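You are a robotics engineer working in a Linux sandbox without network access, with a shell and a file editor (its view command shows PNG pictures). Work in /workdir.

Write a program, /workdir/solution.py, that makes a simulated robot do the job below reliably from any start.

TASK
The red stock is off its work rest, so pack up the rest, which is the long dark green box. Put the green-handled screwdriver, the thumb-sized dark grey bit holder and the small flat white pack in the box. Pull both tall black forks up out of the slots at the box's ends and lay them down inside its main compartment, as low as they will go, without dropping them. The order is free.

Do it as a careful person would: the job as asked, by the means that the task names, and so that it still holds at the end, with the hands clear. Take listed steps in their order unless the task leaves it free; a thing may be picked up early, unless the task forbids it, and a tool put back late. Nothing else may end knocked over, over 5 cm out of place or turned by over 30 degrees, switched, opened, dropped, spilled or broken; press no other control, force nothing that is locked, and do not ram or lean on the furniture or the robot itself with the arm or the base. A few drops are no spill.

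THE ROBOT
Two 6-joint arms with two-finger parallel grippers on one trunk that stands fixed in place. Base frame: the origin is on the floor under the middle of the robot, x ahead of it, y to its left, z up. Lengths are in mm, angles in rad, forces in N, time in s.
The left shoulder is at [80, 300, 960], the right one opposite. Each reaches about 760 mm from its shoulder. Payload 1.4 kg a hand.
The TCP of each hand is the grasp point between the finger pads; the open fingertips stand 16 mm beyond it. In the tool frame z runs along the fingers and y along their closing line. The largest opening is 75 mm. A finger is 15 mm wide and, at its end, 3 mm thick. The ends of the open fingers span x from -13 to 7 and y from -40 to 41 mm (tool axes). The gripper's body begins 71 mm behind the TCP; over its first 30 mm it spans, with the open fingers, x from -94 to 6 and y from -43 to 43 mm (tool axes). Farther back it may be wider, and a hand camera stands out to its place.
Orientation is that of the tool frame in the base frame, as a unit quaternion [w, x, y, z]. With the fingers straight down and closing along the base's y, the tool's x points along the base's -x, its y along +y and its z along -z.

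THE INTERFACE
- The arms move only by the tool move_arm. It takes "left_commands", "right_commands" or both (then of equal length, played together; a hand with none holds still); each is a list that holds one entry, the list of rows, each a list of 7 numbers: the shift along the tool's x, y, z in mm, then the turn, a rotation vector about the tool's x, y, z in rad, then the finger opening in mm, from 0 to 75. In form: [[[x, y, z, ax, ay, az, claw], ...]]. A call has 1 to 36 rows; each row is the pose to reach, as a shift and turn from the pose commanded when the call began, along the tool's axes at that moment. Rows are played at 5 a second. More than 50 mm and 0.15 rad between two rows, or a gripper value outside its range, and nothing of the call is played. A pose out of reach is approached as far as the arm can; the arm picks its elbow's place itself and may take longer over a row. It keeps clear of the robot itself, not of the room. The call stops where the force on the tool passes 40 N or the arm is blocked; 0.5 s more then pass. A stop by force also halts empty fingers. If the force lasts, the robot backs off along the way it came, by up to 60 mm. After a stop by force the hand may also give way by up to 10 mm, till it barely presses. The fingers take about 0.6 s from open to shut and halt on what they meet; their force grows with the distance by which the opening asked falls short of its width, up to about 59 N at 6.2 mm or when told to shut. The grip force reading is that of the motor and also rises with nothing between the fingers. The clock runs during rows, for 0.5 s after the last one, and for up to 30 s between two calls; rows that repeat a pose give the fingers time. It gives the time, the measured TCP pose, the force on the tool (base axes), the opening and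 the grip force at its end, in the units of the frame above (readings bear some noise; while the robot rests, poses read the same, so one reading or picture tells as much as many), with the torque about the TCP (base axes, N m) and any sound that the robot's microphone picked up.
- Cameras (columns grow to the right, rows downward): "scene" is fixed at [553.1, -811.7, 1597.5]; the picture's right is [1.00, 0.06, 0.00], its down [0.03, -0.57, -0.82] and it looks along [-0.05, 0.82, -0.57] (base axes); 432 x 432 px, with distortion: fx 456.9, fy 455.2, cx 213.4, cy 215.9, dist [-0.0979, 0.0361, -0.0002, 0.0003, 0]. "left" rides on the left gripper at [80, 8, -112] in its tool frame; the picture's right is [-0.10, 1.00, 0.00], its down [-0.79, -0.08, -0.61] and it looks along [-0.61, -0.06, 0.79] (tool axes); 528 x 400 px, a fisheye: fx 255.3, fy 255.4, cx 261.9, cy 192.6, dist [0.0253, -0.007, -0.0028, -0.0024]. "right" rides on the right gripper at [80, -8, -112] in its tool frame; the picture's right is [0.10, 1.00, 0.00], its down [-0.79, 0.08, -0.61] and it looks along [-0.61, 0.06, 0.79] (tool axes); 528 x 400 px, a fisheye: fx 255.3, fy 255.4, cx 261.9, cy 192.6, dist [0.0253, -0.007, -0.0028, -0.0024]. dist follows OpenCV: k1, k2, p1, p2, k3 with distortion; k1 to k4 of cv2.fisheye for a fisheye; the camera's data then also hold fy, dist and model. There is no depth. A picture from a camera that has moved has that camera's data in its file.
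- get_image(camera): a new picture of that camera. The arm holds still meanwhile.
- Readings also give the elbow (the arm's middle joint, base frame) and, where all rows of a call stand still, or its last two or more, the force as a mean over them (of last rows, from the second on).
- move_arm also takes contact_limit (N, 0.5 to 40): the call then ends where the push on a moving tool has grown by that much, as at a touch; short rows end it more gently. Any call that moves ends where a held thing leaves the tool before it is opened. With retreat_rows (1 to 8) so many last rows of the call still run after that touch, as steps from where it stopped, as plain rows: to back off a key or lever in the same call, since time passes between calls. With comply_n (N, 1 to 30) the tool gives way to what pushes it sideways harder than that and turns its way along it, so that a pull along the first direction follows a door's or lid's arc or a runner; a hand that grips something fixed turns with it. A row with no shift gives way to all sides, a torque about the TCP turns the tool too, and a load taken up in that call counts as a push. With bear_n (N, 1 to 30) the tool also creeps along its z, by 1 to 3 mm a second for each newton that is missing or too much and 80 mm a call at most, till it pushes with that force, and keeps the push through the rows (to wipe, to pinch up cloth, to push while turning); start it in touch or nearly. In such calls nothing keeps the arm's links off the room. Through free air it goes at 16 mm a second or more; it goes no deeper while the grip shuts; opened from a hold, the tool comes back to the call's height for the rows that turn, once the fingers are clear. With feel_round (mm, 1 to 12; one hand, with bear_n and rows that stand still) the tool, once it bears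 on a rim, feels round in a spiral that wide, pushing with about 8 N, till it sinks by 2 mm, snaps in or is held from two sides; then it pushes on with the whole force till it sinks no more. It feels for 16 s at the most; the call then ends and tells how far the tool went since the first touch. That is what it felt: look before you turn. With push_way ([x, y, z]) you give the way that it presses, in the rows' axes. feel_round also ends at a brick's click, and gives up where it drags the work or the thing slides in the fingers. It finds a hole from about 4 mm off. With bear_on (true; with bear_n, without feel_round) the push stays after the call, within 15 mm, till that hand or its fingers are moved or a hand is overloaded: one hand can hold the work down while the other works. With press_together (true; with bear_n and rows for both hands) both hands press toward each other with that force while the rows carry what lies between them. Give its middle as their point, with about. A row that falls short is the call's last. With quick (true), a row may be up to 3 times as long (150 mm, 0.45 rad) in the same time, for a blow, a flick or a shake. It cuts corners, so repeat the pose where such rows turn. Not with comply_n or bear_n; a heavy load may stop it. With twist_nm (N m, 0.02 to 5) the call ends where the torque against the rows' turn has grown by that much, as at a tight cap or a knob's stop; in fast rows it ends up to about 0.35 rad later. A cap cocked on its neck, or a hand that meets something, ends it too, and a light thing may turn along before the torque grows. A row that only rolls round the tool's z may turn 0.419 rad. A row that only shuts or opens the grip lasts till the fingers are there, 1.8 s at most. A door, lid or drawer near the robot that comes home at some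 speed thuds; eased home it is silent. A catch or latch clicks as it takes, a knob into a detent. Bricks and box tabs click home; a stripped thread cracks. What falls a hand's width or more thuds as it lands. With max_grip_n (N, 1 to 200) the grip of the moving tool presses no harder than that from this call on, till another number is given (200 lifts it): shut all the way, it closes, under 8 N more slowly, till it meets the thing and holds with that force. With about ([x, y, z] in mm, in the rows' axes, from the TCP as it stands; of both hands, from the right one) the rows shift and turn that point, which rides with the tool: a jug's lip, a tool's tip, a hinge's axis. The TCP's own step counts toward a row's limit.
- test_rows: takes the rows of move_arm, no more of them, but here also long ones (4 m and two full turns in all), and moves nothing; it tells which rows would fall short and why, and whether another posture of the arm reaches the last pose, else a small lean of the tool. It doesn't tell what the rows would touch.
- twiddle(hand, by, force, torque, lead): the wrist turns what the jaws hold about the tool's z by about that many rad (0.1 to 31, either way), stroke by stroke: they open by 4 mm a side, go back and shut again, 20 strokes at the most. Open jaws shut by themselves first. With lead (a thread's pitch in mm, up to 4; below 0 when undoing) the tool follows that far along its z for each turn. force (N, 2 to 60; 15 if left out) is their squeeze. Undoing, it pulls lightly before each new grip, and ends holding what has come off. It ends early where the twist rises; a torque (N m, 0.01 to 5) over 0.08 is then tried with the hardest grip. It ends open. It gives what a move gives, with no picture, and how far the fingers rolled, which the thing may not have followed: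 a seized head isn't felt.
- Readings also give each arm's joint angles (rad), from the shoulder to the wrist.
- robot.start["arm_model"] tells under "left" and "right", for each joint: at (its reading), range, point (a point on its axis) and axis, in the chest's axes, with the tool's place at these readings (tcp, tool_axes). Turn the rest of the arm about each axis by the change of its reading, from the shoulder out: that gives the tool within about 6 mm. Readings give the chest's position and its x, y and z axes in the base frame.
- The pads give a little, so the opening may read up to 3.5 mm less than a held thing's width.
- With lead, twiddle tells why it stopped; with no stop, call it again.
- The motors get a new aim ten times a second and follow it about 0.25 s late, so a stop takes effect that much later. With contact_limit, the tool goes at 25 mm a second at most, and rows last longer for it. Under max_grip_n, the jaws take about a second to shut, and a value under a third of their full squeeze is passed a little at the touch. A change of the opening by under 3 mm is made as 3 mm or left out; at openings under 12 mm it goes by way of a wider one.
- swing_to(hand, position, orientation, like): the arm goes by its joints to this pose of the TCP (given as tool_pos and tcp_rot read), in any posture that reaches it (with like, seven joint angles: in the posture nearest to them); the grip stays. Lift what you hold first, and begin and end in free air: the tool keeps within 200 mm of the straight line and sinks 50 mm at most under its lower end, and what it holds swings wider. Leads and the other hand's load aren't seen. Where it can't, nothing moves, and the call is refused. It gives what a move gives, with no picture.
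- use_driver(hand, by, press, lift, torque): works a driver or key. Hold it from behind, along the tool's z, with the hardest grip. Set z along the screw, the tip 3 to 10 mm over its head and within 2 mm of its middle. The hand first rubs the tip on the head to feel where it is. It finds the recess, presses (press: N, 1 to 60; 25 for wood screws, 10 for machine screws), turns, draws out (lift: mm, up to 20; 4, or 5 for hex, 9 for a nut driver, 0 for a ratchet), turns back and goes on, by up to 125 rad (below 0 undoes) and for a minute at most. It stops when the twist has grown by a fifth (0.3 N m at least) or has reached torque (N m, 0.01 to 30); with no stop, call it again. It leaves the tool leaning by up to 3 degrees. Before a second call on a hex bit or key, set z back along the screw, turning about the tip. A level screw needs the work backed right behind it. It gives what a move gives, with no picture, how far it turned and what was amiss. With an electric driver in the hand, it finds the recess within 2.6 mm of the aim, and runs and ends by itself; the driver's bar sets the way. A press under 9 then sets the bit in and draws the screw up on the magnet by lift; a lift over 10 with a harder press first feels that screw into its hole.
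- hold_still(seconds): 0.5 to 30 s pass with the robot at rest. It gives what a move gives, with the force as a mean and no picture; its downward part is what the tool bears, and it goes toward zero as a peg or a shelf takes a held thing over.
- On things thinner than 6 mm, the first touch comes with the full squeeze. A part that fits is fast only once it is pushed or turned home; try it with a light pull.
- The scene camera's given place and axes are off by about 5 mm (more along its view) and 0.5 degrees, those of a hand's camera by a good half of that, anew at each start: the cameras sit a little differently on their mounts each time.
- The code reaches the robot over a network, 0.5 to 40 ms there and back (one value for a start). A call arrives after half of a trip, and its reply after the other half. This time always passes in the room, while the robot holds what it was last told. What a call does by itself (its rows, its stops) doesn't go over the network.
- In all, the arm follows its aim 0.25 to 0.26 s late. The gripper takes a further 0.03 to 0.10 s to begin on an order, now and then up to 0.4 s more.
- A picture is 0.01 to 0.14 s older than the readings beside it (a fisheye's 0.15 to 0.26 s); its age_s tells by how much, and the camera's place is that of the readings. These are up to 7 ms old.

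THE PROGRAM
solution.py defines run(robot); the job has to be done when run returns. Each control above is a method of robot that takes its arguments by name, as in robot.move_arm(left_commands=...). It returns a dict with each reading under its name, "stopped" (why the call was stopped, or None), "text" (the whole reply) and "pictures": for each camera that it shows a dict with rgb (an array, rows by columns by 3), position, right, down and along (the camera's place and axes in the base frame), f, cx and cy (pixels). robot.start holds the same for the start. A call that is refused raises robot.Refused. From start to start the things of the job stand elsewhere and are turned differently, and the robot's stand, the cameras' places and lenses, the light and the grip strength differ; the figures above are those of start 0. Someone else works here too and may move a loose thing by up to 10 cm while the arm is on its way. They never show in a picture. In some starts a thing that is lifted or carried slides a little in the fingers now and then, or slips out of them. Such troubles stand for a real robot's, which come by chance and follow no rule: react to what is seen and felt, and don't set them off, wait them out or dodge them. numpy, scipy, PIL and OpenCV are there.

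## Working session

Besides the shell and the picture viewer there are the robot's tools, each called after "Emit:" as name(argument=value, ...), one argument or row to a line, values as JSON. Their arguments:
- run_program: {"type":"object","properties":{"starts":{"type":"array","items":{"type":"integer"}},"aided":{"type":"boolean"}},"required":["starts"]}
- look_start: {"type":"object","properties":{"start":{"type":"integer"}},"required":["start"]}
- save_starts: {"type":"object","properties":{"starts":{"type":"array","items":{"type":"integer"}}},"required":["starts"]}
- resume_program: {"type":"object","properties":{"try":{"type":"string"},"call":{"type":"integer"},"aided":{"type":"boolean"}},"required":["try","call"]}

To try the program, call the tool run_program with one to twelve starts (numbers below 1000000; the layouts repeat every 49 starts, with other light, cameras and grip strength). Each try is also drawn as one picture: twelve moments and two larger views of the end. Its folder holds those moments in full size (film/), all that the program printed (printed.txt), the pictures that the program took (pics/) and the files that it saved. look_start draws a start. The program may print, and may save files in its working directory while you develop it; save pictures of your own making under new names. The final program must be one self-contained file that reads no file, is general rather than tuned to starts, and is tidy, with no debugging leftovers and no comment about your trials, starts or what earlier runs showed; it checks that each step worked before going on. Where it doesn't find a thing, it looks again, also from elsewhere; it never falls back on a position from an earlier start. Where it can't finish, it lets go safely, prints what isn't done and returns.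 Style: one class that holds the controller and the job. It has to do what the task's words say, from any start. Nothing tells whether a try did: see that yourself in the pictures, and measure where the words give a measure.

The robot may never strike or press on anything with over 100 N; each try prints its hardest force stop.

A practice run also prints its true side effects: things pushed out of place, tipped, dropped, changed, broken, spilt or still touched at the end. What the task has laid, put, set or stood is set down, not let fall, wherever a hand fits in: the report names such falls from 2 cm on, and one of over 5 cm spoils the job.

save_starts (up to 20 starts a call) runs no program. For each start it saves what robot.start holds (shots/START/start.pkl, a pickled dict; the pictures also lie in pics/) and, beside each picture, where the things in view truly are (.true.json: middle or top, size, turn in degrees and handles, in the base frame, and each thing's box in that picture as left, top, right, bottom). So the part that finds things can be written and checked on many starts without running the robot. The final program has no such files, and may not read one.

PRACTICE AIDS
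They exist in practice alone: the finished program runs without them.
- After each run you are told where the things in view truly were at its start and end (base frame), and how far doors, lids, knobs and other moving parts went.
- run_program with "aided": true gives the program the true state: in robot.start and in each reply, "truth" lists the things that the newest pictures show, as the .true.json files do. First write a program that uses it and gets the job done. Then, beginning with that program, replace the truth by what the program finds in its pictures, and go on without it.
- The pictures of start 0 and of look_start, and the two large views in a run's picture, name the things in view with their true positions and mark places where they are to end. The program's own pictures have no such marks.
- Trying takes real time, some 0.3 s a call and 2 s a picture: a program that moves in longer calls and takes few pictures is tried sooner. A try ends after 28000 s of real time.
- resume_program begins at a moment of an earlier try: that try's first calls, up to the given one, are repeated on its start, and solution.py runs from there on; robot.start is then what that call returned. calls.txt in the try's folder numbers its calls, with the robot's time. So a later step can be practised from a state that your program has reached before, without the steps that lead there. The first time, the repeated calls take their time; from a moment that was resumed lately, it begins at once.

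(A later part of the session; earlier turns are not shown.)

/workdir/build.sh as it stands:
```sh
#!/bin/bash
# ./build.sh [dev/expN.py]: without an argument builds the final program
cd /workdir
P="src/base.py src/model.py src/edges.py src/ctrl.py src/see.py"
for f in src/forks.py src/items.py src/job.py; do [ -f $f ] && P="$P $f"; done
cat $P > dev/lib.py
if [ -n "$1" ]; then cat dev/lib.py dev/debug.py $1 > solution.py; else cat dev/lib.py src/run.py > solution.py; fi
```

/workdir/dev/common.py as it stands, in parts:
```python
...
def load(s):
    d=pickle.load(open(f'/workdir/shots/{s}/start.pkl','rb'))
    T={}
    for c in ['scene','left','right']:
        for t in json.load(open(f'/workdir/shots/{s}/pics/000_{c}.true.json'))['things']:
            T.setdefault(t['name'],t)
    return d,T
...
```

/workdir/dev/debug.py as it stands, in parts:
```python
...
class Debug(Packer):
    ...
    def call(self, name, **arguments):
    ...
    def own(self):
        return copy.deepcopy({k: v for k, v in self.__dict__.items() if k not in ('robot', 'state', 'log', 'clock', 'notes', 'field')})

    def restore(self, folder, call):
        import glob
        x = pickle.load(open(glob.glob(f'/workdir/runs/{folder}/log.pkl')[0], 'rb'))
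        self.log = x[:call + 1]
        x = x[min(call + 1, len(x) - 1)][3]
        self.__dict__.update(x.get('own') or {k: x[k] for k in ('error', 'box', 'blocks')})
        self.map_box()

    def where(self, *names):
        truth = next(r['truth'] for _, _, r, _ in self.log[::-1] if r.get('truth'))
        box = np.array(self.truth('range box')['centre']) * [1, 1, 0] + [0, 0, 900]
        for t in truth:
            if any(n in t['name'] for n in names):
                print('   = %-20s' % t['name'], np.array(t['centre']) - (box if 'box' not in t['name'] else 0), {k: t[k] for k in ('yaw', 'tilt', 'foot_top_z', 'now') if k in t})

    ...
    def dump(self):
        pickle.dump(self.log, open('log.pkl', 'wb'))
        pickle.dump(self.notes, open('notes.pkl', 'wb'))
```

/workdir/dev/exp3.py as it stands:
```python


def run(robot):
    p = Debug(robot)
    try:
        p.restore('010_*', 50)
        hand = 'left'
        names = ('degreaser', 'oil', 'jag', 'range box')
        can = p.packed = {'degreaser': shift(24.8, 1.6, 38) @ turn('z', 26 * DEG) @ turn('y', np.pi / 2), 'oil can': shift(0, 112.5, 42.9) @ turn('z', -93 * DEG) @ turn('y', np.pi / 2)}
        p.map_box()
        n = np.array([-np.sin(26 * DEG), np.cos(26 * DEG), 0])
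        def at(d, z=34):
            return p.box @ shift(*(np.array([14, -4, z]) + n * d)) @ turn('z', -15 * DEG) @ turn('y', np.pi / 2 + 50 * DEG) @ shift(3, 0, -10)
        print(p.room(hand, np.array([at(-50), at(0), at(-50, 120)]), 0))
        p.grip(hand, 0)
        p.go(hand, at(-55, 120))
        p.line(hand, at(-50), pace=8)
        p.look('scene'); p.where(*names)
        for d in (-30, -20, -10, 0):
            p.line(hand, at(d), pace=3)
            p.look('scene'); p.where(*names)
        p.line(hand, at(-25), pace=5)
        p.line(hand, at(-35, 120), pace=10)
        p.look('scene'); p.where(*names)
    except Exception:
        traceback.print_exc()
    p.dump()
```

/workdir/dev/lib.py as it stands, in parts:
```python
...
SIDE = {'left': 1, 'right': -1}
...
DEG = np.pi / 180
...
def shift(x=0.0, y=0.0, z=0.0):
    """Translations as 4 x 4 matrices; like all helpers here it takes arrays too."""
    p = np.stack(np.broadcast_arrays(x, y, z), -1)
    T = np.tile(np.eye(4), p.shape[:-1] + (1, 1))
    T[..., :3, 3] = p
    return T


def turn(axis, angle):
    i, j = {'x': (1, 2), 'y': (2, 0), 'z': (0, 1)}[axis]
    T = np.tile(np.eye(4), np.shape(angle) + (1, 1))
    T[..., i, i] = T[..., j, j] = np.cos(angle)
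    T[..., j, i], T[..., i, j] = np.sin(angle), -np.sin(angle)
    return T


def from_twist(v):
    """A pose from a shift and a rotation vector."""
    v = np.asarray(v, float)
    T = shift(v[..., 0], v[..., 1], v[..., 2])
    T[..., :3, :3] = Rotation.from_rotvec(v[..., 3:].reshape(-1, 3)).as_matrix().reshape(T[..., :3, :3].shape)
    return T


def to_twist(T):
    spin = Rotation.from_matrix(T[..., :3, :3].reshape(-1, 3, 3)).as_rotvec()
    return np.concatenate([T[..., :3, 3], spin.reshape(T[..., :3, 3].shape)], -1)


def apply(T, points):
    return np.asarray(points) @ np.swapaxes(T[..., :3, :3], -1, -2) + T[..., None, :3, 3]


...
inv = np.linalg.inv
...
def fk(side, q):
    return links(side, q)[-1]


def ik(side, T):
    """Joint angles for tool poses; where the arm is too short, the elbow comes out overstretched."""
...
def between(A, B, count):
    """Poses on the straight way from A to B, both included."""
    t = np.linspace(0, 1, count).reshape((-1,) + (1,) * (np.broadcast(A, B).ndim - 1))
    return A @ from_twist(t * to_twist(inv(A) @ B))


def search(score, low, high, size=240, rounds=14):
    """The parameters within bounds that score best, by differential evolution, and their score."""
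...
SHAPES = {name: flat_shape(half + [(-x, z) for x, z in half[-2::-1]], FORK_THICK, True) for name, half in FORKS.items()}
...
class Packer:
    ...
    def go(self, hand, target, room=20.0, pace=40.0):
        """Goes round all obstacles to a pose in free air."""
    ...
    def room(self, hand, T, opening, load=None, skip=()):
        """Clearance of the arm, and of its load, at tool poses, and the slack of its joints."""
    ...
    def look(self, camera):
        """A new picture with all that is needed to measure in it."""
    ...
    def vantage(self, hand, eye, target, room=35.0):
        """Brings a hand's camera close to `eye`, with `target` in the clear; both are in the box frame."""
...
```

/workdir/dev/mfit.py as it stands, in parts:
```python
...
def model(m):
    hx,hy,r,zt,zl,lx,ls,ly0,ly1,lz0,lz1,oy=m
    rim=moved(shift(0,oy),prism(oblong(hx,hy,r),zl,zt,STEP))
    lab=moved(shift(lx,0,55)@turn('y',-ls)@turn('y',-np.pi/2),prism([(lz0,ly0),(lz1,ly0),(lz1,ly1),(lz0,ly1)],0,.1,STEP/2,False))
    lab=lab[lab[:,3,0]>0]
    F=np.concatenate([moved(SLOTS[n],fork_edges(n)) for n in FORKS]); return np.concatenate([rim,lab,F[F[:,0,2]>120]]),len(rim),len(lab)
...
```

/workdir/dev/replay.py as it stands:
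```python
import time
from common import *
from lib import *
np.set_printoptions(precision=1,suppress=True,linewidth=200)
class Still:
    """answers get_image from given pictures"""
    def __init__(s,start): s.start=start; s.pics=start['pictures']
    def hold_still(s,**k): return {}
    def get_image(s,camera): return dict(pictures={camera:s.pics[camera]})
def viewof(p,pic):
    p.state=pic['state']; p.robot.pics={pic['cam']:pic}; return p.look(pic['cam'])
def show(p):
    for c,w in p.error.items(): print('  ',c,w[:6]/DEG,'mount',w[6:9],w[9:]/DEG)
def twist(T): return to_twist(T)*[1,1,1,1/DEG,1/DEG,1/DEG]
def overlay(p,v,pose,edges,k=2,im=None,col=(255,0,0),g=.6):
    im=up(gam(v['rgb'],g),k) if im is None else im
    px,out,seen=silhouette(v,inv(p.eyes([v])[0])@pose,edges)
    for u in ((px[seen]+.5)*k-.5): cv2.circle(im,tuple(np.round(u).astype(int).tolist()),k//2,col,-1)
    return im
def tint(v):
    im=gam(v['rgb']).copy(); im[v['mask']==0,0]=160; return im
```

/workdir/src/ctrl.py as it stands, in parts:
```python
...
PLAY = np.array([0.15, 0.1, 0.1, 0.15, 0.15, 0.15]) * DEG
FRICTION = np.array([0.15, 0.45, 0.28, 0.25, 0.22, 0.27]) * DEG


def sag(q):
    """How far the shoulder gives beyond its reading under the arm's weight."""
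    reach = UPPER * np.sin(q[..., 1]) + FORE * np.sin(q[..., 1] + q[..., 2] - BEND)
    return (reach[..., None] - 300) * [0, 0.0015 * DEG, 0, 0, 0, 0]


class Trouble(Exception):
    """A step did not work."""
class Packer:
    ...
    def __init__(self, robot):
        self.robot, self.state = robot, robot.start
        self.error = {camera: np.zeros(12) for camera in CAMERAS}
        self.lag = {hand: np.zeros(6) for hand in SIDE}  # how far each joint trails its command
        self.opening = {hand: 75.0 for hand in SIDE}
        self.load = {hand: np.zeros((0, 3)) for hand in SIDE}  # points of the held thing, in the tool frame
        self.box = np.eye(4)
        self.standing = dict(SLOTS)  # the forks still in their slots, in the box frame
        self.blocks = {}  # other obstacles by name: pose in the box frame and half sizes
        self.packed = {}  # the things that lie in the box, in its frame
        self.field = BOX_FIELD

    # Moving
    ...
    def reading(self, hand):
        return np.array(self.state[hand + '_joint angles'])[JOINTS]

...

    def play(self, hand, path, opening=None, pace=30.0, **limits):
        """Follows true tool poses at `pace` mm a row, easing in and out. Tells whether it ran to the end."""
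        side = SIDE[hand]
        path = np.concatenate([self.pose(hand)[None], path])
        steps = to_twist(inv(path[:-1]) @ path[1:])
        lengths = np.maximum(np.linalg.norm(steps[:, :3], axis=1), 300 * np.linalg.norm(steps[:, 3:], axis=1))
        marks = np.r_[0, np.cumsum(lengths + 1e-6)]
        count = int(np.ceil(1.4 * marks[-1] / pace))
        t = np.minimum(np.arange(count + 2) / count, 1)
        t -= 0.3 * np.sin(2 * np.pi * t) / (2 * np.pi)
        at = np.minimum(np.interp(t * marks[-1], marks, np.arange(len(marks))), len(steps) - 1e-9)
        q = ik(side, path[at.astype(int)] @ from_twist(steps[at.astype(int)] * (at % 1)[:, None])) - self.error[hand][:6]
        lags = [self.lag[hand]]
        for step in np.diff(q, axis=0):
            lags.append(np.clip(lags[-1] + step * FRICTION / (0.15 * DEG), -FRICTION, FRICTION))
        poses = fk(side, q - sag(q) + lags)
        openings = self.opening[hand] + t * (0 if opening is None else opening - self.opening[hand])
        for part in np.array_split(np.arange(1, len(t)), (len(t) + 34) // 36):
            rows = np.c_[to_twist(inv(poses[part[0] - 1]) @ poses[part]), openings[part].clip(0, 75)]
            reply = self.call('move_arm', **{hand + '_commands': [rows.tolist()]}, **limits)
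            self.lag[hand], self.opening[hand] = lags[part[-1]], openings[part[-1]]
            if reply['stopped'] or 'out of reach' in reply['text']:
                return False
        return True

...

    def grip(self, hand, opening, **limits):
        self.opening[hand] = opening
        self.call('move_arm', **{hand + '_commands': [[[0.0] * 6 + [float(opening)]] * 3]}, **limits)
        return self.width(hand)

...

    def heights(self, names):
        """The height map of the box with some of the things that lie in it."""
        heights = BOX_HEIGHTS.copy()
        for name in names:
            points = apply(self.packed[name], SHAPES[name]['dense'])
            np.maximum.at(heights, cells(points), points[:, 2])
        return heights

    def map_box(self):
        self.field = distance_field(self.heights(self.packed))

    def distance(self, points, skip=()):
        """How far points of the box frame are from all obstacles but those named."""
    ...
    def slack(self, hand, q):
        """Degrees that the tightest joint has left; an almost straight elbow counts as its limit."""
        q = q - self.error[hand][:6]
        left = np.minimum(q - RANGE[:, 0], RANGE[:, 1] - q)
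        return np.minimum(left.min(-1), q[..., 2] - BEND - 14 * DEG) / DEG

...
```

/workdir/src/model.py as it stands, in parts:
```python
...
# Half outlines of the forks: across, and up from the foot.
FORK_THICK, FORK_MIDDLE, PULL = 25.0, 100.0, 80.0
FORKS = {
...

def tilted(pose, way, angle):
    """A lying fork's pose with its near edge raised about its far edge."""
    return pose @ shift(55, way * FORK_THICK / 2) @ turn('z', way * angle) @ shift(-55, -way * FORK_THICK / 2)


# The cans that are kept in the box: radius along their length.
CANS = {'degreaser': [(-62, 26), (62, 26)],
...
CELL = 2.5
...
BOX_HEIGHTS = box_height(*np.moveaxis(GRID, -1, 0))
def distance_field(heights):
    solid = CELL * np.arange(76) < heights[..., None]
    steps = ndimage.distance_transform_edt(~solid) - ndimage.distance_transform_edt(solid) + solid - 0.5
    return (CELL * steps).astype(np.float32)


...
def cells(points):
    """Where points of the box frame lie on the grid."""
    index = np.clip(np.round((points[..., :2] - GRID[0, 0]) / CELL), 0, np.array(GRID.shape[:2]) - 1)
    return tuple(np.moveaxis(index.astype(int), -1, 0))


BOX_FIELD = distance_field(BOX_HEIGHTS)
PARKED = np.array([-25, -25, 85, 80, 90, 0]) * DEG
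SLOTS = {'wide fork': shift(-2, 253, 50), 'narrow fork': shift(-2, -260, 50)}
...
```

```bash
cd /workdir; python - <<'E'
s=open('src/ctrl.py').read()
s=s.replace("""FRICTION = np.array([0.15, 0.45, 0.28, 0.25, 0.22, 0.27]) * DEG
""","""FRICTION = np.array([0.15, 0.45, 0.28, 0.25, 0.22, 0.27]) * DEG
STIFFNESS = np.array([80, 80, 80, 10, 10, 10]) * 1000.0
""")
s=s.replace("""        self.lag = {hand: np.zeros(6) for hand in SIDE}  # how far each joint trails its command
""","""        self.lag = {hand: np.zeros(6) for hand in SIDE}  # how far friction makes each joint trail its command
        self.lead = {hand: np.zeros(6) for hand in SIDE}  # how far each is commanded ahead to bear the load
        self.weight = {hand: 0.0 for hand in SIDE}
""")
a=s.index("    def play(self"); b=s.index("    def grip(self")
s=s[:a]+'''    def droop(self, hand, q):
        """How far the joints give under the weight that the hand bears."""
        middle = self.load[hand].sum(0, keepdims=True) / max(len(self.load[hand]), 1)
        up, down = (apply(fk(SIDE[hand], q[:, None] + step * np.eye(6)), middle)[..., 0, 2] for step in (0.005, -0.005))
        return self.weight[hand] * 100 * (up - down) / STIFFNESS

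    def play(self, hand, path, opening=None, pace=30.0):
        """Follows true tool poses at `pace` mm a row, easing in and out. Tells whether it ran to the end."""
        side = SIDE[hand]
        path = np.concatenate([self.pose(hand)[None], path])
        steps = to_twist(inv(path[:-1]) @ path[1:])
        lengths = np.maximum(np.linalg.norm(steps[:, :3], axis=1), 300 * np.linalg.norm(steps[:, 3:], axis=1))
        marks = np.r_[0, np.cumsum(lengths + 1e-6)]
        count = int(np.ceil(1.4 * marks[-1] / pace))
        t = np.minimum(np.arange(count + 2) / count, 1)
        t -= 0.3 * np.sin(2 * np.pi * t) / (2 * np.pi)
        at = np.minimum(np.interp(t * marks[-1], marks, np.arange(len(marks))), len(steps) - 1e-9)
        q = ik(side, path[at.astype(int)] @ from_twist(steps[at.astype(int)] * (at % 1)[:, None]))
        if self.slack(hand, q).min() < min(self.slack(hand, q[0]), 0) - 8:
            raise Trouble(f'the {hand} arm does not reach that far')
        leads = self.droop(hand, q)
        leads += (1 - t[:, None]) * (self.lead[hand] - leads[0])
        q = q - sag(q) - self.error[hand][:6]
        lags = [self.lag[hand]]
        for step in np.diff(q, axis=0):
            lags.append(np.clip(lags[-1] + step, -FRICTION, FRICTION))
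        poses = fk(side, q + lags + leads)
        openings = self.opening[hand] + t * (0 if opening is None else opening - self.opening[hand])
        for part in np.array_split(np.arange(1, len(t)), (len(t) + 34) // 36):
            rows = np.c_[to_twist(inv(poses[part[0] - 1]) @ poses[part]), openings[part].clip(0, 75)]
            reply = self.call('move_arm', **{hand + '_commands': [rows.tolist()]})
            last = part[-1]
            self.lag[hand] = np.clip(q[last] + lags[last] - self.reading(hand), -FRICTION, FRICTION)
            self.lead[hand], self.opening[hand] = leads[last], openings[last]
            if reply['stopped'] or 'out of reach' in reply['text']:
                return False
        return True

    def miss(self, hand, target):
        """How far the tool is from a pose; a degree counts as a millimetre."""
        return np.linalg.norm(to_twist(inv(self.pose(hand)) @ target) / [1, 1, 1, DEG, DEG, DEG])

    def glide(self, hand, target, opening=None, step=25.0, pace=8.0, tries=0, within=2.5):
        """Goes straight to a pose in steps, each from where the soft joints have got to, and then tries to get closer."""
        count = int(self.miss(hand, target) / step) + 2
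        openings = np.linspace(self.opening[hand], self.opening[hand] if opening is None else opening, count)
        for T, opening in zip(between(self.pose(hand), target, count)[1:], openings[1:]):
            self.play(hand, T[None], opening, pace)
        for _ in range(tries):
            if self.miss(hand, target) > within:
                self.play(hand, target[None], pace=pace)
        return self.miss(hand, target)

'''+s[b:]
s=s.replace('''    def heights(self, names):
        """The height map of the box with some of the things that lie in it."""
        heights = BOX_HEIGHTS.copy()
        for name in names:
            points = apply(self.packed[name], SHAPES[name]['dense'])
            np.maximum.at(heights, cells(points), points[:, 2])
        return heights

    def map_box(self):
        self.field = distance_field(self.heights(self.packed))
''','''    def map_box(self):
        self.ground = height_map(self.packed)
        self.field = distance_field(self.ground)
''')
s=s.replace("        self.field = BOX_FIELD\n","        self.map_box()\n")
open('src/ctrl.py','w').write(s)

s=open('src/model.py').read()
a=s.index("def tilted("); b=s.index("# The cans that")
s=s[:a].rstrip()+"\n\n"+s[b:]
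s=s.replace("FORK_THICK, FORK_MIDDLE, PULL = 25.0, 100.0, 80.0","FORK_THICK, FORK_MIDDLE, FORK_WEIGHT, PULL = 25.0, 100.0, 1.3, 80.0")
s=s.replace("BOX_FIELD = distance_field(BOX_HEIGHTS)\n",'''def height_map(things):
    """The heights in and round the box with things lying in it."""
    heights = BOX_HEIGHTS.copy()
    for name, pose in things.items():
        points = apply(pose, SHAPES[name]['dense'])
        np.maximum.at(heights, cells(points), points[:, 2])
    return heights


''')
open('src/model.py','w').write(s)
s=open('dev/debug.py').read()
s=s.replace("'notes', 'field')","'notes', 'field', 'ground')")
open('dev/debug.py','w').write(s)
E
./build.sh dev/exp3.py; cd dev; cat > t21.py <<'E'
from replay import *
import matplotlib; matplotlib.use('Agg')
E
python t21.py 2>&1 | tail -1
cat > t21.py <<'E'
from replay import *
packed={'degreaser': shift(24.8, 1.6, 38) @ turn('z', 26 * DEG) @ turn('y', np.pi / 2), 'oil can': shift(0, 112.5, 42.9) @ turn('z', -93 * DEG) @ turn('y', np.pi / 2)}
def under(name,way):
    sh=SHAPES[name]; d=sh['dense']; d=d[(d[:,1]*way>0)&(np.round(d[:,0]/1.5)%8==0)&(np.round(d[:,2]/1.5)%8==0)]
    return np.r_[sh['outer'],d]-[0,0,FORK_MIDDLE]
def table(name,way,ground,xs,ys,yaws):
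    U=under(name,way)
    roll,pitch=np.meshgrid(np.arange(-8,25,2)*DEG,np.arange(-22,23,2)*DEG,indexing='ij')
    out=np.zeros((len(yaws),len(xs),len(ys),4))
    for k,yaw in enumerate(yaws):
        O=turn('z',yaw*DEG)@turn('x',pitch.ravel())@turn('y',roll.ravel())@turn('x',-way*np.pi/2)
        P=apply(O,U); ci,cj=cells(P)
        for i,x in enumerate(xs):
            for j,y in enumerate(ys):
                z=(ground[ci+int(x/CELL),cj+int(y/CELL)]-P[...,2]).max(1); b=z.argmin()
                out[k,i,j]=z[b],z[b]+P[b,:,2].max(),roll.ravel()[b]/DEG,pitch.ravel()[b]/DEG
    return out
def pr(t,xs,ys,yaws):
    for k,yaw in enumerate(yaws):
        print('yaw',yaw,'y',ys)
        for i,x in enumerate(xs): print('%4d'%x,' | '.join('%3.0f %3.0f %3.0f %3.0f'%tuple(c) for c in t[k,i]))
if __name__=='__main__':
    g=height_map(packed); t0=time.time()
    xs=np.arange(-40,50,10); ys=np.arange(-135,-110,5); yaws=[-8,0,8]
    pr(table('narrow fork',1,g,xs,ys,yaws),xs,ys,yaws); print(time.time()-t0)
    ys=np.arange(-115,-85,5); xs=np.arange(-10,50,10); yaws=[0,8,16]
    pr(table('narrow fork',-1,g,xs,ys,yaws),xs,ys,yaws)
E
python t21.py
```

```text
ModuleNotFoundError: No module named 'matplotlib'
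yaw -8 y [-135 -130 -125 -120 -115]
 -40  77 142  22  16 |  70 127  22  12 |  69  94  -4   4 |  69  94  -4   4 |  69  94  -4   4
 -30  65 126  16  16 |  48  92   0  14 |  48  92   0  14 |  49  92   0  14 |  51  95   0  14
 -20  64 122  18  14 |  51  97   2  14 |  52 100   0  16 |  52 100   0  16 |  52 100   0  16
 -10  60 118  -2  20 |  51  96   2  14 |  52 100   0  16 |  52 100   0  16 |  52 101   0  16
   0  52 100   0  16 |  50  96   2  14 |  52 100   0  16 |  52 100   0  16 |  53 103   2  16
  10  57 111  -2  18 |  51  96   2  14 |  52 100   0  16 |  52  99   4  14 |  53  99   8  12
  20  60 110  24   8 |  58 114   0  20 |  51  96   2  14 |  52 100   0  16 |  52  98   8  12
  30  65 128   4  22 |  55 107   0  18 |  50  96   2  14 |  51  96   2  14 |  52 100   0  16
  40  57 111   2  18 |  55 107   4  16 |  50  95   6  12 |  50  96   2  14 |  51  96   2  14
yaw 0 y [-135 -130 -125 -120 -115]
 -40  60 118   2  20 |  51  97   2  14 |  51  96  -2  14 |  52 100   0  16 |  52 100   0  16
 -30  63 125   6  20 |  54 103   6  14 |  50  96  -2  14 |  51  96  -2  14 |  52 100   0  16
 -20  68 135   8  22 |  55 106   8  14 |  49  93   0  14 |  50  96  -2  14 |  51  97  -2  14
 -10  94 127  22   0 |  60 117  10  16 |  52 100   0  16 |  52 100   0  16 |  52 100   0  16
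   0  76 150  18  22 |  64 124  10  18 |  51  97   2  14 |  52 100   0  16 |  52 100   0  16
  10  68 135  -8  22 |  56 106  -8  14 |  52 100   0  16 |  52 100   0  16 |  52 100   0  16
  20  63 125  -6  20 |  56 105  -6  14 |  51  96   2  14 |  52 100   0  16 |  52  99   4  14
  30  60 118  -2  20 |  52  98  -2  14 |  50  96   2  14 |  51  96   2  14 |  52 100   0  16
  40  55 107   0  18 |  49  93   0  14 |  50  96   2  14 |  50  96   2  14 |  51  96   2  14
yaw 8 y [-135 -130 -125 -120 -115]
 -40  65 128  -4  22 |  55 107   0  18 |  52 100   0  16 |  52 100   0  16 |  53 101   0  16
 -30  68 135  -8  22 |  58 114   0  20 |  52 100   0  16 |  52 100   0  16 |  52 100   0  16
 -20  57 111   2  18 |  50  96  -2  14 |  51  96  -2  14 |  52 100   0  16 |  52 100   0  16
 -10  52 100   0  16 |  49  93   0  14 |  50  96  -2  14 |  51  96  -2  14 |  52 100   0  16
   0  60 118   2  20 |  48  92   0  14 |  49  93   0  14 |  50  96  -2  14 |  52 100   0  16
  10  65 128   4  22 |  50  96   2  14 |  51  96   2  14 |  52 100   0  16 |  52 100   0  16
  20  98 128   0 -10 |  49  93   0  14 |  50  96   2  14 |  51  96   2  14 |  52 100   0  16
  30  93 127  20  -2 |  58 114   0  20 |  50  96   2  14 |  50  96   2  14 |  51  97   2  14
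  40  92 127  22  -2 |  80 125  24   6 |  69  94   4   4 |  70  95   4   4 |  71 111  12   8
0.20402145385742188
yaw 0 y [-115 -110 -105 -100  -95  -90]
 -10  94 129   0 -10 |  68 114   4  18 |  59  97   6  12 |  58  96   2  14 |  59  99   4  14 |  60 100   4  14
   0  94 129   0 -10 |  68 114  -4  18 |  59  99  -4  14 |  58  96   2  14 |  59  99   4  14 |  59  99   4  14
  10  95 132  -2 -10 |  94 131  -2 -10 |  66 111  -2  18 |  60  98  -2  14 |  59  97   6  12 |  59  99   4  14
  20  95 139   6 -12 |  95 139   6 -12 |  89 156  22  22 |  73 122   0  22 |  58  97   6  12 |  59  97   2  14
  30  93 142  12 -12 |  93 142  12 -12 |  85 123  14  -6 |  73 122   0  22 |  57  95   6  12 |  58  97   6  12
  40  73 122   0  22 |  56  91   2  12 |  55  92   4  12 |  56  93   4  12 |  57  95   6  12 |  57  95   6  12
yaw 8 y [-115 -110 -105 -100  -95  -90]
 -10  94 129   0 -10 |  94 129   0 -10 |  60 100   0  16 |  58  96   2  14 |  59  97  -2  14 |  60 100   0  16
   0  94 129   0 -10 |  94 129   0 -10 |  57  93   0  14 |  58  96   2  14 |  58  95   0  14 |  59  99   4  14
  10  93 130   2 -10 |  75 128  -8  20 |  62 106  -8  14 |  57  94   0  14 |  58  96   2  14 |  59  97   2  14
  20  92 131   4 -10 |  75 128  -8  20 |  56  92   0  14 |  57  93   0  14 |  58  96   2  14 |  59  97   2  14
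  30  89 135  20  -8 |  75 128  -8  20 |  56  92   0  14 |  57  94   4  12 |  58  96   2  14 |  58  96   2  14
  40  86 138  22 -10 |  89 136  20  -8 |  88 126  14  -6 |  76 104  10   4 |  76 105  10   4 |  76  94   2   2
yaw 16 y [-115 -110 -105 -100  -95  -90]
 -10  94 129   0 -10 |  94 129   0 -10 |  69 114   0  20 |  58  96  -2  14 |  60 100  -4  14 |  60 100   0  16
   0  94 129   0 -10 |  94 129   0 -10 |  69 114   0  20 |  57  94   0  14 |  58  94   0  14 |  60  98   2  14
  10  94 129   0 -10 |  94 129   0 -10 |  69 114   0  20 |  57  93   0  14 |  58  96   2  14 |  59  97   2  14
  20  93 129   2 -10 |  94 129   0 -10 |  78 124   0  20 |  64  91   0   8 |  66  92   0   8 |  66  92   0   8
  30  91 131   6 -10 |  93 130   2 -10 |  93 129   6  -8 |  89 114   4  -4 |  89 114   4  -4 |  89 114   4  -4
  40  92 136   6 -12 |  92 129   2 -10 |  93 130   2 -10 |  94 129   0 -10 |  94 129   0 -10 |  92 126  -4  -8
```

```bash
cd /workdir/dev; cat > t22.py <<'E'
from t21 import *
def pose(x,y,yaw,c,way): return shift(x,y,c[0])@turn('z',yaw*DEG)@turn('x',c[3]*DEG)@turn('y',c[2]*DEG)@turn('x',-way*np.pi/2)@shift(z=-FORK_MIDDLE)
g=height_map(packed)
for way,x,y,yaw in ((1,35,-120,0),(1,30,-120,-5),(1,-30,-120,0),(-1,40,-105,0)):
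    c=table('narrow fork',way,g,[x],[y],[yaw])[0,0,0]
    g2=height_map({**packed,'narrow fork':pose(x,y,yaw,c,way)})
    print('NARROW',way,x,y,yaw,c)
    xs=np.arange(-10,35,5); ys=np.arange(75,105,5); yaws=[-6,0]
    pr(table('wide fork',-1,g2,xs,ys,yaws),xs,ys,yaws)
E
python t22.py
```

```text
NARROW 1 35 -120 0 [50.5 96.   2.  14. ]
yaw -6 y [ 75  80  85  90  95 100]
 -10  97 129  -8  -6 |  96 128  -8  -6 |  96 128  -8  -6 |  95 127  -8  -6 |  95 127  -8  -6 |  94 126  -8  -6
  -5  92 129  -8  10 |  89 115  -4   6 |  86 104  -6   0 |  86 104  -6   0 |  86 104  -6   0 |  86 106  -8   0
   0  86 108  10   0 |  86 106   8   0 |  86 106   8   0 |  86 106   8   0 |  86 102   4   0 |  86 102   4   0
   5  85 106   8   0 |  85 107  10   0 |  85 107  10   0 |  86 104   6   0 |  86 104   6   0 |  86 100   2   0
  10  85 103   6   0 |  85 105   8   0 |  85 103   6   0 |  85 103   6   0 |  85 107  10   0 |  85 107  10   0
  15  89 126  18  -4 |  86 114  12  -2 |  87 115  12  -2 |  85 104   6   0 |  86 110   8  -2 |  85 103   6   0
  20  95 149  24 -10 |  92 136  22  -6 |  91 141  24  -8 |  89 130  18  -6 |  89 130  18  -6 |  92 146  24 -10
  25  98 131   4  -8 |  99 129   2  -8 |  97 127   2  -8 |  97 127   2  -8 |  96 126   2  -8 |  95 157  24 -14
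  30  98 131   4  -8 |  98 129   2  -8 |  97 127   2  -8 |  97 127   2  -8 |  95 126   2  -8 |  98 128  -2  -8
yaw 0 y [ 75  80  85  90  95 100]
 -10  85 105  -4   2 |  85 105  -4   2 |  85 105  -4   2 |  85 101  -4   0 |  85 101  -4   0 |  95 128  22   0
  -5  86 106  -8   0 |  86 106  -8   0 |  86 106  -8   0 |  86 106  -8   0 |  86 106  -8   0 |  86 106  -8   0
   0  86 109   8   2 |  86 109   8   2 |  86 102  -4   0 |  86 102  -4   0 |  86 102  -4   0 |  94 122  10   4
   5  91 114  -6  -2 |  90 115  -8  -2 |  89 116  12  -2 |  89 117  12  -2 |  89 116  12  -2 |  94 136  24  -4
  10  99 129   6  -6 |  98 125   2  -6 |  96 138  24  -4 |  94 121  -6  -4 |  93 121  -8  -4 | 105 132  -8   4
  15  99 131   4  -8 |  99 123   0  -6 |  99 131   4  -8 |  97 130   4  -8 |  96 121   0  -6 |  98 138   8 -10
  20  99 131   4  -8 |  99 131   4  -8 |  98 131   4  -8 |  97 130   4  -8 |  97 129   4  -8 | 104 168  22 -16
  25  99 131   4  -8 |  98 131   4  -8 |  98 131   4  -8 |  97 129   4  -8 |  96 129   4  -8 |  96 136   8 -10
  30  99 131   4  -8 |  98 131   4  -8 |  98 131   4  -8 |  97 129   4  -8 |  96 129   4  -8 | 103 171  24 -18
NARROW 1 30 -120 -5 [51.  96.5  2.  14. ]
yaw -6 y [ 75  80  85  90  95 100]
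 -10  98 130  -8  -6 |  98 130  -8  -6 |  96 128  -8  -6 |  96 129  -8  -6 |  95 127  -8  -6 |  94 126  -8  -6
  -5  98 130  -8  -6 |  97 129  -8  -6 |  96 127  -6  -6 |  95 125  -6  -6 |  95 125  -6  -6 |  88 114  -8   4
   0  86 108  -6   2 |  89 116  -4   6 |  86 100   2   0 |  86 100  -2   0 |  86 102   4   0 |  86 102   4   0
   5  86 102   4   0 |  85 107  10   0 |  85 107  10   0 |  86 104   6   0 |  86 104   6   0 |  86 100   2   0
  10  85 103   6   0 |  85 105   8   0 |  85 103   6   0 |  85 103   6   0 |  85 107  10   0 |  85 107  10   0
  15  86 114  12  -2 |  84 104   8   0 |  84 104   8   0 |  84 104   8   0 |  84 104   8   0 |  85 103   6   0
  20  91 135  22  -6 |  89 126  18  -4 |  88 129  18  -6 |  87 114  12  -2 |  87 120  14  -4 |  92 146  24 -10
  25  96 154  24 -12 |  94 146  22 -10 |  95 152  24 -12 |  90 138  22  -8 |  87 136  22  -8 |  88 135  20  -8
  30  98 140  10 -10 |  98 131   4  -8 |  97 128   2  -8 |  97 127   2  -8 |  95 157  24 -14 |  95 160  24 -16
yaw 0 y [ 75  80  85  90  95 100]
 -10  97 129  -8  -6 |  85 105  -4   2 |  85 105  -4   2 |  85 101  -4   0 |  85 101  -4   0 |  96 128   6   8
  -5  86 106  -8   0 |  86 106  -8   0 |  86 106  -8   0 |  86 106  -8   0 |  86 106  -8   0 |  86 106  -8   0
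   0  86 102  -4   0 |  86 102  -4   0 |  86 102  -4   0 |  86 102  -4   0 |  86 102  -4   0 |  93 122  10   4
   5  87 111  12   0 |  87 111  12   0 |  86 108  10   0 |  86 106   8   0 |  86 108  10   0 |  92 128  22  -2
  10  92 114  -6  -2 |  92 116  -8  -2 |  92 129  18  -4 |  92 129  18  -4 |  88 117  14  -2 | 104 139   6  10
  15  98 138  12  -8 |  99 133   6  -8 |  97 125   4  -6 |  93 119  -6  -4 |  94 120  -6  -4 |  94 140  24  -6
  20  99 131   4  -8 |  99 131   4  -8 |  98 129   2  -8 |  97 128   2  -8 |  97 129   4  -8 | 104 168  22 -16
  25  99 130   2  -8 |  99 131   4  -8 |  98 131   4  -8 |  96 129   4  -8 |  96 129   4  -8 |  96 139  12 -10
  30  98 131   4  -8 |  99 131   4  -8 |  98 131   4  -8 |  96 129   4  -8 |  96 129   4  -8 | 103 171  24 -18
NARROW 1 -30 -120 0 [50.7 96.2 -2.  14. ]
yaw -6 y [ 75  80  85  90  95 100]
 -10 100 132  -4  -8 |  99 132  -4  -8 |  99 125  -2  -6 |  97 124  -2  -6 |  98 132  -6  -8 |  95 122  -2  -6
  -5  99 126  -2  -6 |  99 123   0  -6 |  99 126  -2  -6 |  98 124  -2  -6 |  98 132  -6  -8 |  96 122  -2  -6
   0 100 126  -2  -6 |  99 124   0  -6 |  99 130   2  -8 |  97 126   0  -8 |  97 126   0  -8 |  96 122  -2  -6
   5  98 130  -8  -6 |  96 123   2  -6 |  95 122   2  -6 |  91 119   8  -4 |  92 120   8  -4 |  90 120  14  -2
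  10  87 115  12  -2 |  87 116  14  -2 |  87 119  16  -2 |  88 119  16  -2 |  88 119  16  -2 |  87 119  16  -2
  15  86 114  12  -2 |  86 114  12  -2 |  86 112  10  -2 |  85 115  14  -2 |  85 115  14  -2 |  85 103   6   0
  20  84 102   6   0 |  84 102   6   0 |  83 104   8   0 |  83 104   8   0 |  83 104   8   0 |  92 146  24 -10
  25  83 102   6   0 |  83 102   6   0 |  83 102   6   0 |  83 102   6   0 |  83 103   8   0 |  84 119  16  -4
  30  89 130  18  -6 |  87 127  16  -6 |  83 101   6   0 |  83 101   6   0 |  83 101   6   0 |  87 112   6   4
yaw 0 y [ 75  80  85  90  95 100]
 -10  99 132  -4  -8 |  99 123   0  -6 |  99 131  -4  -8 |  97 130  -4  -8 |  96 121   0  -6 | 106 156  24  -8
  -5  99 131  -4  -8 |  99 131  -4  -8 |  97 122   4  -4 |  95 121   6  -4 |  91 121  14  -2 |  91 121  14  -2
   0  89 113  12   0 |  90 115  14   0 |  90 115  14   0 |  91 118  12  -2 |  90 118  12  -2 |  99 125  12   2
   5  86 108  10   0 |  86 108  10   0 |  86 109   8   2 |  86 106   8   0 |  86 106   8   0 |  92 128  22  -2
  10  85 106   6   2 |  85 106   6   2 |  85 106   6   2 |  85 102   4   0 |  85 102   4   0 |  97 129  -6   8
  15  85 106   6   2 |  85 106   6   2 |  85 106   6   2 |  85 107  10   0 |  85 105   8   0 |  93 139  24  -6
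  20  93 139  24  -6 |  84 105   6   2 |  84 105   6   2 |  84 104   8   0 |  84 104   8   0 |  98 135   4  12
  25  91 136  22  -6 |  91 135  22  -6 |  90 134  22  -6 |  89 135  24  -6 |  88 134  24  -6 |  91 141  24  -8
  30  92 142  24  -8 |  90 133  20  -6 |  90 133  20  -6 |  88 131  20  -6 |  87 132  22  -6 |  99 127  12  -2
NARROW -1 40 -105 0 [54.8 91.5  4.  12. ]
yaw -6 y [ 75  80  85  90  95 100]
 -10  93 121  -8  -4 |  93 121  -8  -4 |  93 121  -8  -4 |  92 120  -8  -4 |  92 120  -8  -4 |  91 119  -8  -4
  -5  93 119  -6  -4 |  93 119  -6  -4 |  92 118  -6  -4 |  92 118  -6  -4 |  92 118  -6  -4 |  91 119  -8  -4
   0  93 117  -8  -2 |  93 118  -4  -4 |  92 117  -4  -4 |  92 117  -4  -4 |  92 117  -4  -4 |  91 116  -4  -4
   5  93 117  -8  -2 |  94 118  -4  -4 |  93 117  -8  -2 |  93 117  -4  -4 |  92 116  -8  -2 |  92 116  -4  -4
  10  92 117  -8  -2 |  94 116  -2  -4 |  92 116  -8  -2 |  93 117  -4  -4 |  92 116  -8  -2 |  92 116  -8  -2
  15  93 117  -8  -2 |  93 117  -8  -2 |  92 116  -8  -2 |  92 117  -8  -2 |  92 116  -8  -2 |  92 116  -8  -2
  20  93 115  -6  -2 |  93 116  -2  -4 |  93 117  -8  -2 |  93 117  -8  -2 |  92 115  -2  -4 |  93 117  -4  -4
  25  94 123   4  -6 |  93 114   0  -4 |  93 115  -6  -2 |  93 115  -6  -2 |  92 114  -6  -2 |  93 138  14 -10
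  30  94 122   4  -6 |  94 122   4  -6 |  93 121   4  -6 |  92 113   0  -4 |  91 120   4  -6 |  95 160  24 -16
yaw 0 y [ 75  80  85  90  95 100]
 -10  91 119  -8  -4 |  91 120  -8  -4 |  90 118  -8  -4 |  90 119  -8  -4 |  90 118  -8  -4 | 106 156  24  -8
  -5  92 120  -8  -4 |  92 120  -8  -4 |  91 116  -4  -4 |  91 119  -8  -4 |  91 116  -4  -4 |  90 119  -8  -4
   0  93 121  -8  -4 |  93 121  -8  -4 |  92 120  -8  -4 |  92 116  -4  -4 |  92 116  -4  -4 | 103 129  -8   4
   5  93 117  -8  -2 |  93 117  -4  -4 |  92 116  -8  -2 |  92 116  -4  -4 |  91 116  -8  -2 |  96 136  12  -8
  10  92 116  -8  -2 |  93 117  -8  -2 |  91 116  -8  -2 |  92 116  -8  -2 |  91 115  -8  -2 | 102 129  -8   4
  15  95 126   6  -6 |  95 126   6  -6 |  91 115  -8  -2 |  92 116  -8  -2 |  91 115  -8  -2 |  95 135  12  -8
  20  95 125   6  -6 |  95 125   6  -6 |  93 124   6  -6 |  93 124   6  -6 |  93 123   6  -6 | 104 131  -8   4
  25  94 124   6  -6 |  94 124   6  -6 |  94 124   6  -6 |  93 123   6  -6 |  92 123   6  -6 |  95 142  16 -10
  30  94 124   6  -6 |  94 124   6  -6 |  94 124   6  -6 |  92 123   6  -6 |  92 123   6  -6 | 102 134  12  -4
```

```bash
cd /workdir
cat > dev/exp4.py <<'E'


def nudge(p, hand, name, point, way, distance):
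    point, way = np.array(point, float), np.array(way, float)
    moved_field = distance_field(height_map({**p.packed, name: shift(*(way * distance)) @ p.packed[name]}))
    def poses(X):
        return p.box @ shift(*point) @ turn('z', X[:, 0]) @ turn('y', np.pi / 2 + X[:, 1]) @ turn('z', X[:, 2]) @ shift(3, 0, -13)
    def score(X):
        T = poses(X)
        a = p.room(hand, shift(*(-way * 14)) @ T, 0.0)
        up = p.room(hand, shift(*(-way * 14)) @ T @ shift(z=-50), 0.0)
        field, p.field = p.field, moved_field
        b = p.room(hand, shift(*(way * (distance - 14))) @ T, 0.0)
        p.field = field
        clear, slack = np.min([a, up, b], 0)
        return np.minimum(clear, 12) + 0.5 * np.minimum(slack - 8, 0)
    X, value = search(score, (-1.2, 0.3, -2), (1.2, 1.4, 2))
    print('nudge', name, X / DEG, value)
    T = poses(X[None])[0]
    start = shift(*(-way * 14)) @ T
    p.go(hand, start @ shift(z=-70), 12)
    print(p.glide(hand, start, tries=3))
    names = ('degreaser', 'oil ', 'jag', 'range box')
    for d in (distance / 2, distance):
        print(p.glide(hand, shift(*(way * (d - 5))) @ T, step=10, pace=4, tries=3))
        p.look('scene'); p.where(*names)
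    p.look(hand)
    p.packed[name] = shift(*(way * distance)) @ p.packed[name]; p.map_box()
    back = shift(*(way * (distance - 18))) @ T
    p.glide(hand, back, tries=2)
    p.glide(hand, back @ shift(z=-70))


def run(robot):
    p = Debug(robot)
    try:
        p.restore('010_*', 50)
        hand = 'left'
        p.packed = {'degreaser': shift(24.8, 1.6, 38) @ turn('z', 26 * DEG) @ turn('y', np.pi / 2), 'oil can': shift(0, 112.5, 42.9) @ turn('z', -93 * DEG) @ turn('y', np.pi / 2)}
        p.map_box()
        p.grip(hand, 0)
        n = np.array([-np.sin(26 * DEG), np.cos(26 * DEG), 0])
        nudge(p, hand, 'degreaser', (14, -32, 42), n, 28)
        p.vantage(hand, (-150, 0, 290), (0, 0, 20))
        p.look('scene'); p.where('degreaser', 'oil ', 'jag', 'range box')
    except Exception:
        traceback.print_exc()
    p.dump()
E
./build.sh dev/exp4.py
```

```text
(no output)
```

Emit:
resume_program(
  try="010_start14",
  call=50,
  aided=true,
)

```text
start 14: the program ran to its end; ended at 179 s after 32 calls; force stops 0; side effects: none; picture: runs/012_start14/film.png
truly, at the start (base frame, mm): green hex driver middle [421.0, 286.0, 911.0], turned -90.0 degrees; green range box middle [680.0, 110.0, 957.0], turned -90.0 degrees; grey bit holder middle [479.0, -9.0, 926.0], turned 80.0 degrees; white patch pack middle [493.0, -143.0, 925.0], turned 45.0 degrees; narrow rest fork middle [678.0, -150.0, 1065.0], turned -90.0 degrees; wide rest fork middle [678.0, 363.0, 1059.0], turned -90.0 degrees; yellow rag middle [490.0, 565.0, 946.0], its own corners [[479.0, 496.0, 933.0], [476.0, 615.0, 902.0], [509.0, 614.0, 901.0], [538.0, 538.0, 972.0]], 42% lying open; bore solvent bottle middle [500.0, 550.0, 940.0], turned -90.0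 degrees; top tool unit drawer middle [612.0, 515.0, 779.0], slid to 0.0 (shut 0.0, open 475.0); job card middle [672.0, 680.0, 900.0], its own corners [[631.0, 741.0, 900.0], [637.0, 615.0, 900.0], [713.0, 619.0, 900.0], [707.0, 745.0, 900.0]], 100% lying open; right counter cupboard door middle [414.0, -382.0, 511.0], turned to 0.0 degrees (shut 0.0, open 108.0); steel parts tray middle [700.0, -370.0, 909.0], turned -94.0 degrees; second tool unit drawer middle [612.0, 515.0, 635.0], slid to 0.0 (shut 0.0, open 475.0)
truly, at the end (base frame, mm): green hex driver middle [421.0, 286.0, 911.0], turned -90.0 degrees; green range box middle [662.0, 106.0, 957.0], turned -93.0 degrees; grey bit holder middle [479.0, -9.0, 926.0], turned 80.0 degrees; white patch pack middle [493.0, -143.0, 925.0], turned 45.0 degrees; narrow rest fork middle [647.0, -152.0, 1065.0], turned -93.0 degrees; wide rest fork middle [673.0, 360.0, 1059.0], turned -93.0 degrees; oil spray button middle [589.0, 152.0, 943.0], slid to -0.0 (shut 0.0, open 3.0); white degreaser can middle [667.0, 121.0, 938.0], turned -86.0 degrees; gun oil spray can middle [597.0, 231.0, 943.0], turned -6.0 degrees; degreaser cap middle [719.0, 125.0, 938.0], turned -86.0 degrees; flat black jag case middle [745.0, 234.0, 923.0], turned -93.0 degrees
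truly, parts that move: top tool unit drawer slides from 0 (shut) to 475 (open) mm: 0 at the start, 0 to 0 on the way, 0 at the end; right counter cupboard door turns from 0 (shut) to 108 (open) degrees: 0 at the start, 0 to 0 on the way, 0 at the end; second tool unit drawer slides from 0 (shut) to 475 (open) mm: 0 at the start, 0 to 0 on the way, 0 at the end; oil spray button slides from 0 (shut) to 3 (open) mm: -0 at the start, -0 to -0 on the way, -0 at the end
26.  97.] F [6.6, -3.9, 2.4] w 0.0 41.9  
 67   38s l n 4 at [ -4.1 -17.6  54.9] q [ 25.  49.  59.  25. 126.  97.] F [5.9, -4.0, 2.0] w 0.0 41.7  
 68   40s l n 4 at [ -4.8 -17.   53.2] q [ 25.  49.  59.  25. 125.  97.] F [-4.5, 1.8, 0.9] w 0.0 41.8  
 69   42s l n 3 at [ -5.4 -17.2  52.9] q [ 25.  49.  59.  26. 125.  97.] F [-2.8, 1.1, 1.7] w 0.0 41.5  
 70   43s l n 3 at [ -4.7 -18.2  53.3] q [ 25.  49.  59.  25. 125.  97.] F [1.0, -0.9, 3.1] w 0.0 41.9  
5.05569979606835
 71   44s get_image {'camera': 'scene'}
   = green range box      [680. 110. 957.] {'yaw': -90.0, 'tilt': 0, 'foot_top_z': [900.0, 1015.0]}
   = white degreaser can  [13. 19. 38.] {'yaw': -72.0, 'tilt': 90, 'foot_top_z': [902.0, 973.0]}
   = degreaser cap        [62. 36. 38.] {'yaw': -72.0, 'tilt': 90, 'foot_top_z': [903.0, 973.0]}
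   = gun oil spray can    [-41. 118.  43.] {'yaw': -3.0, 'tilt': 90, 'foot_top_z': [910.0, 975.0]}
   = flat black jag case  [ 76. 131.  23.] {'yaw': -90.0, 'tilt': 0, 'foot_top_z': [912.0, 934.0]}
   = crumpled foil wad    [370. -10.  28.] {'yaw': -90.0, 'tilt': 0, 'foot_top_z': [900.0, 956.0]}
 72   44s hold_still {'seconds': 0.7}
 73   45s get_image {'camera': 'left'}
 74   49s l n 4 at [ -1.7 -28.8  48.8] q [ 26.  52.  54.  29. 126.  98.] F [-6.2, 2.9, 0.7] w 0.0 41.9  
 75   52s l n 6 at [-18.1 -32.8  44.6] q [ 27.  50.  57.  31. 126.  99.] F [7.4, -3.3, 0.9] w 0.0 41.9  
 76   55s l n 8 at [-35.8 -31.5  66.6] q [ 28.  46.  61.  33. 130. 101.] F [6.3, -1.6, -1.6] w 0.0 42.1  
 77   57s l n 7 at [-52.5 -49.6  87.4] q [ 30.  42.  63.  33. 129. 102.] F [7.0, -0.8, -0.2] w 0.0 42.1  
 78   64s l n 22 at [-143.1  -22.9  179.8] q [ 35.  36.  46.  58. 121. -13.] F [-5.8, 5.1, -4.3] w 0.0 41.9  
 79   67s l n 21 at [-146.6  -30.9  169.6] q [  38.   41.   40.   79.  116. -106.] F [-0.5, 0.6, 1.0] w 0.0 41.7  
 80   69s hold_still {'seconds': 0.7}
 81   70s get_image {'camera': 'left'}
 82   70s get_image {'camera': 'scene'}
   = green range box      [662. 106. 957.] {'yaw': -93.0, 'tilt': 0, 'foot_top_z': [900.0, 1015.0]}
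   = oil spray button     [-73.  46.  43.] {'now': -0.0}
   = white degreaser can  [ 5. 15. 38.] {'yaw': -86.0, 'tilt': 90, 'foot_top_z': [902.0, 973.0]}
   = gun oil spray can    [-65. 125.  43.] {'yaw': -6.0, 'tilt': 90, 'foot_top_z': [901.0, 984.0]}
   = degreaser cap        [57. 19. 38.] {'yaw': -86.0, 'tilt': 90, 'foot_top_z': [902.0, 974.0]}
   = flat black jag case  [ 83. 128.  23.] {'yaw': -93.0, 'tilt': 0, 'foot_top_z': [912.0, 934.0]}
```

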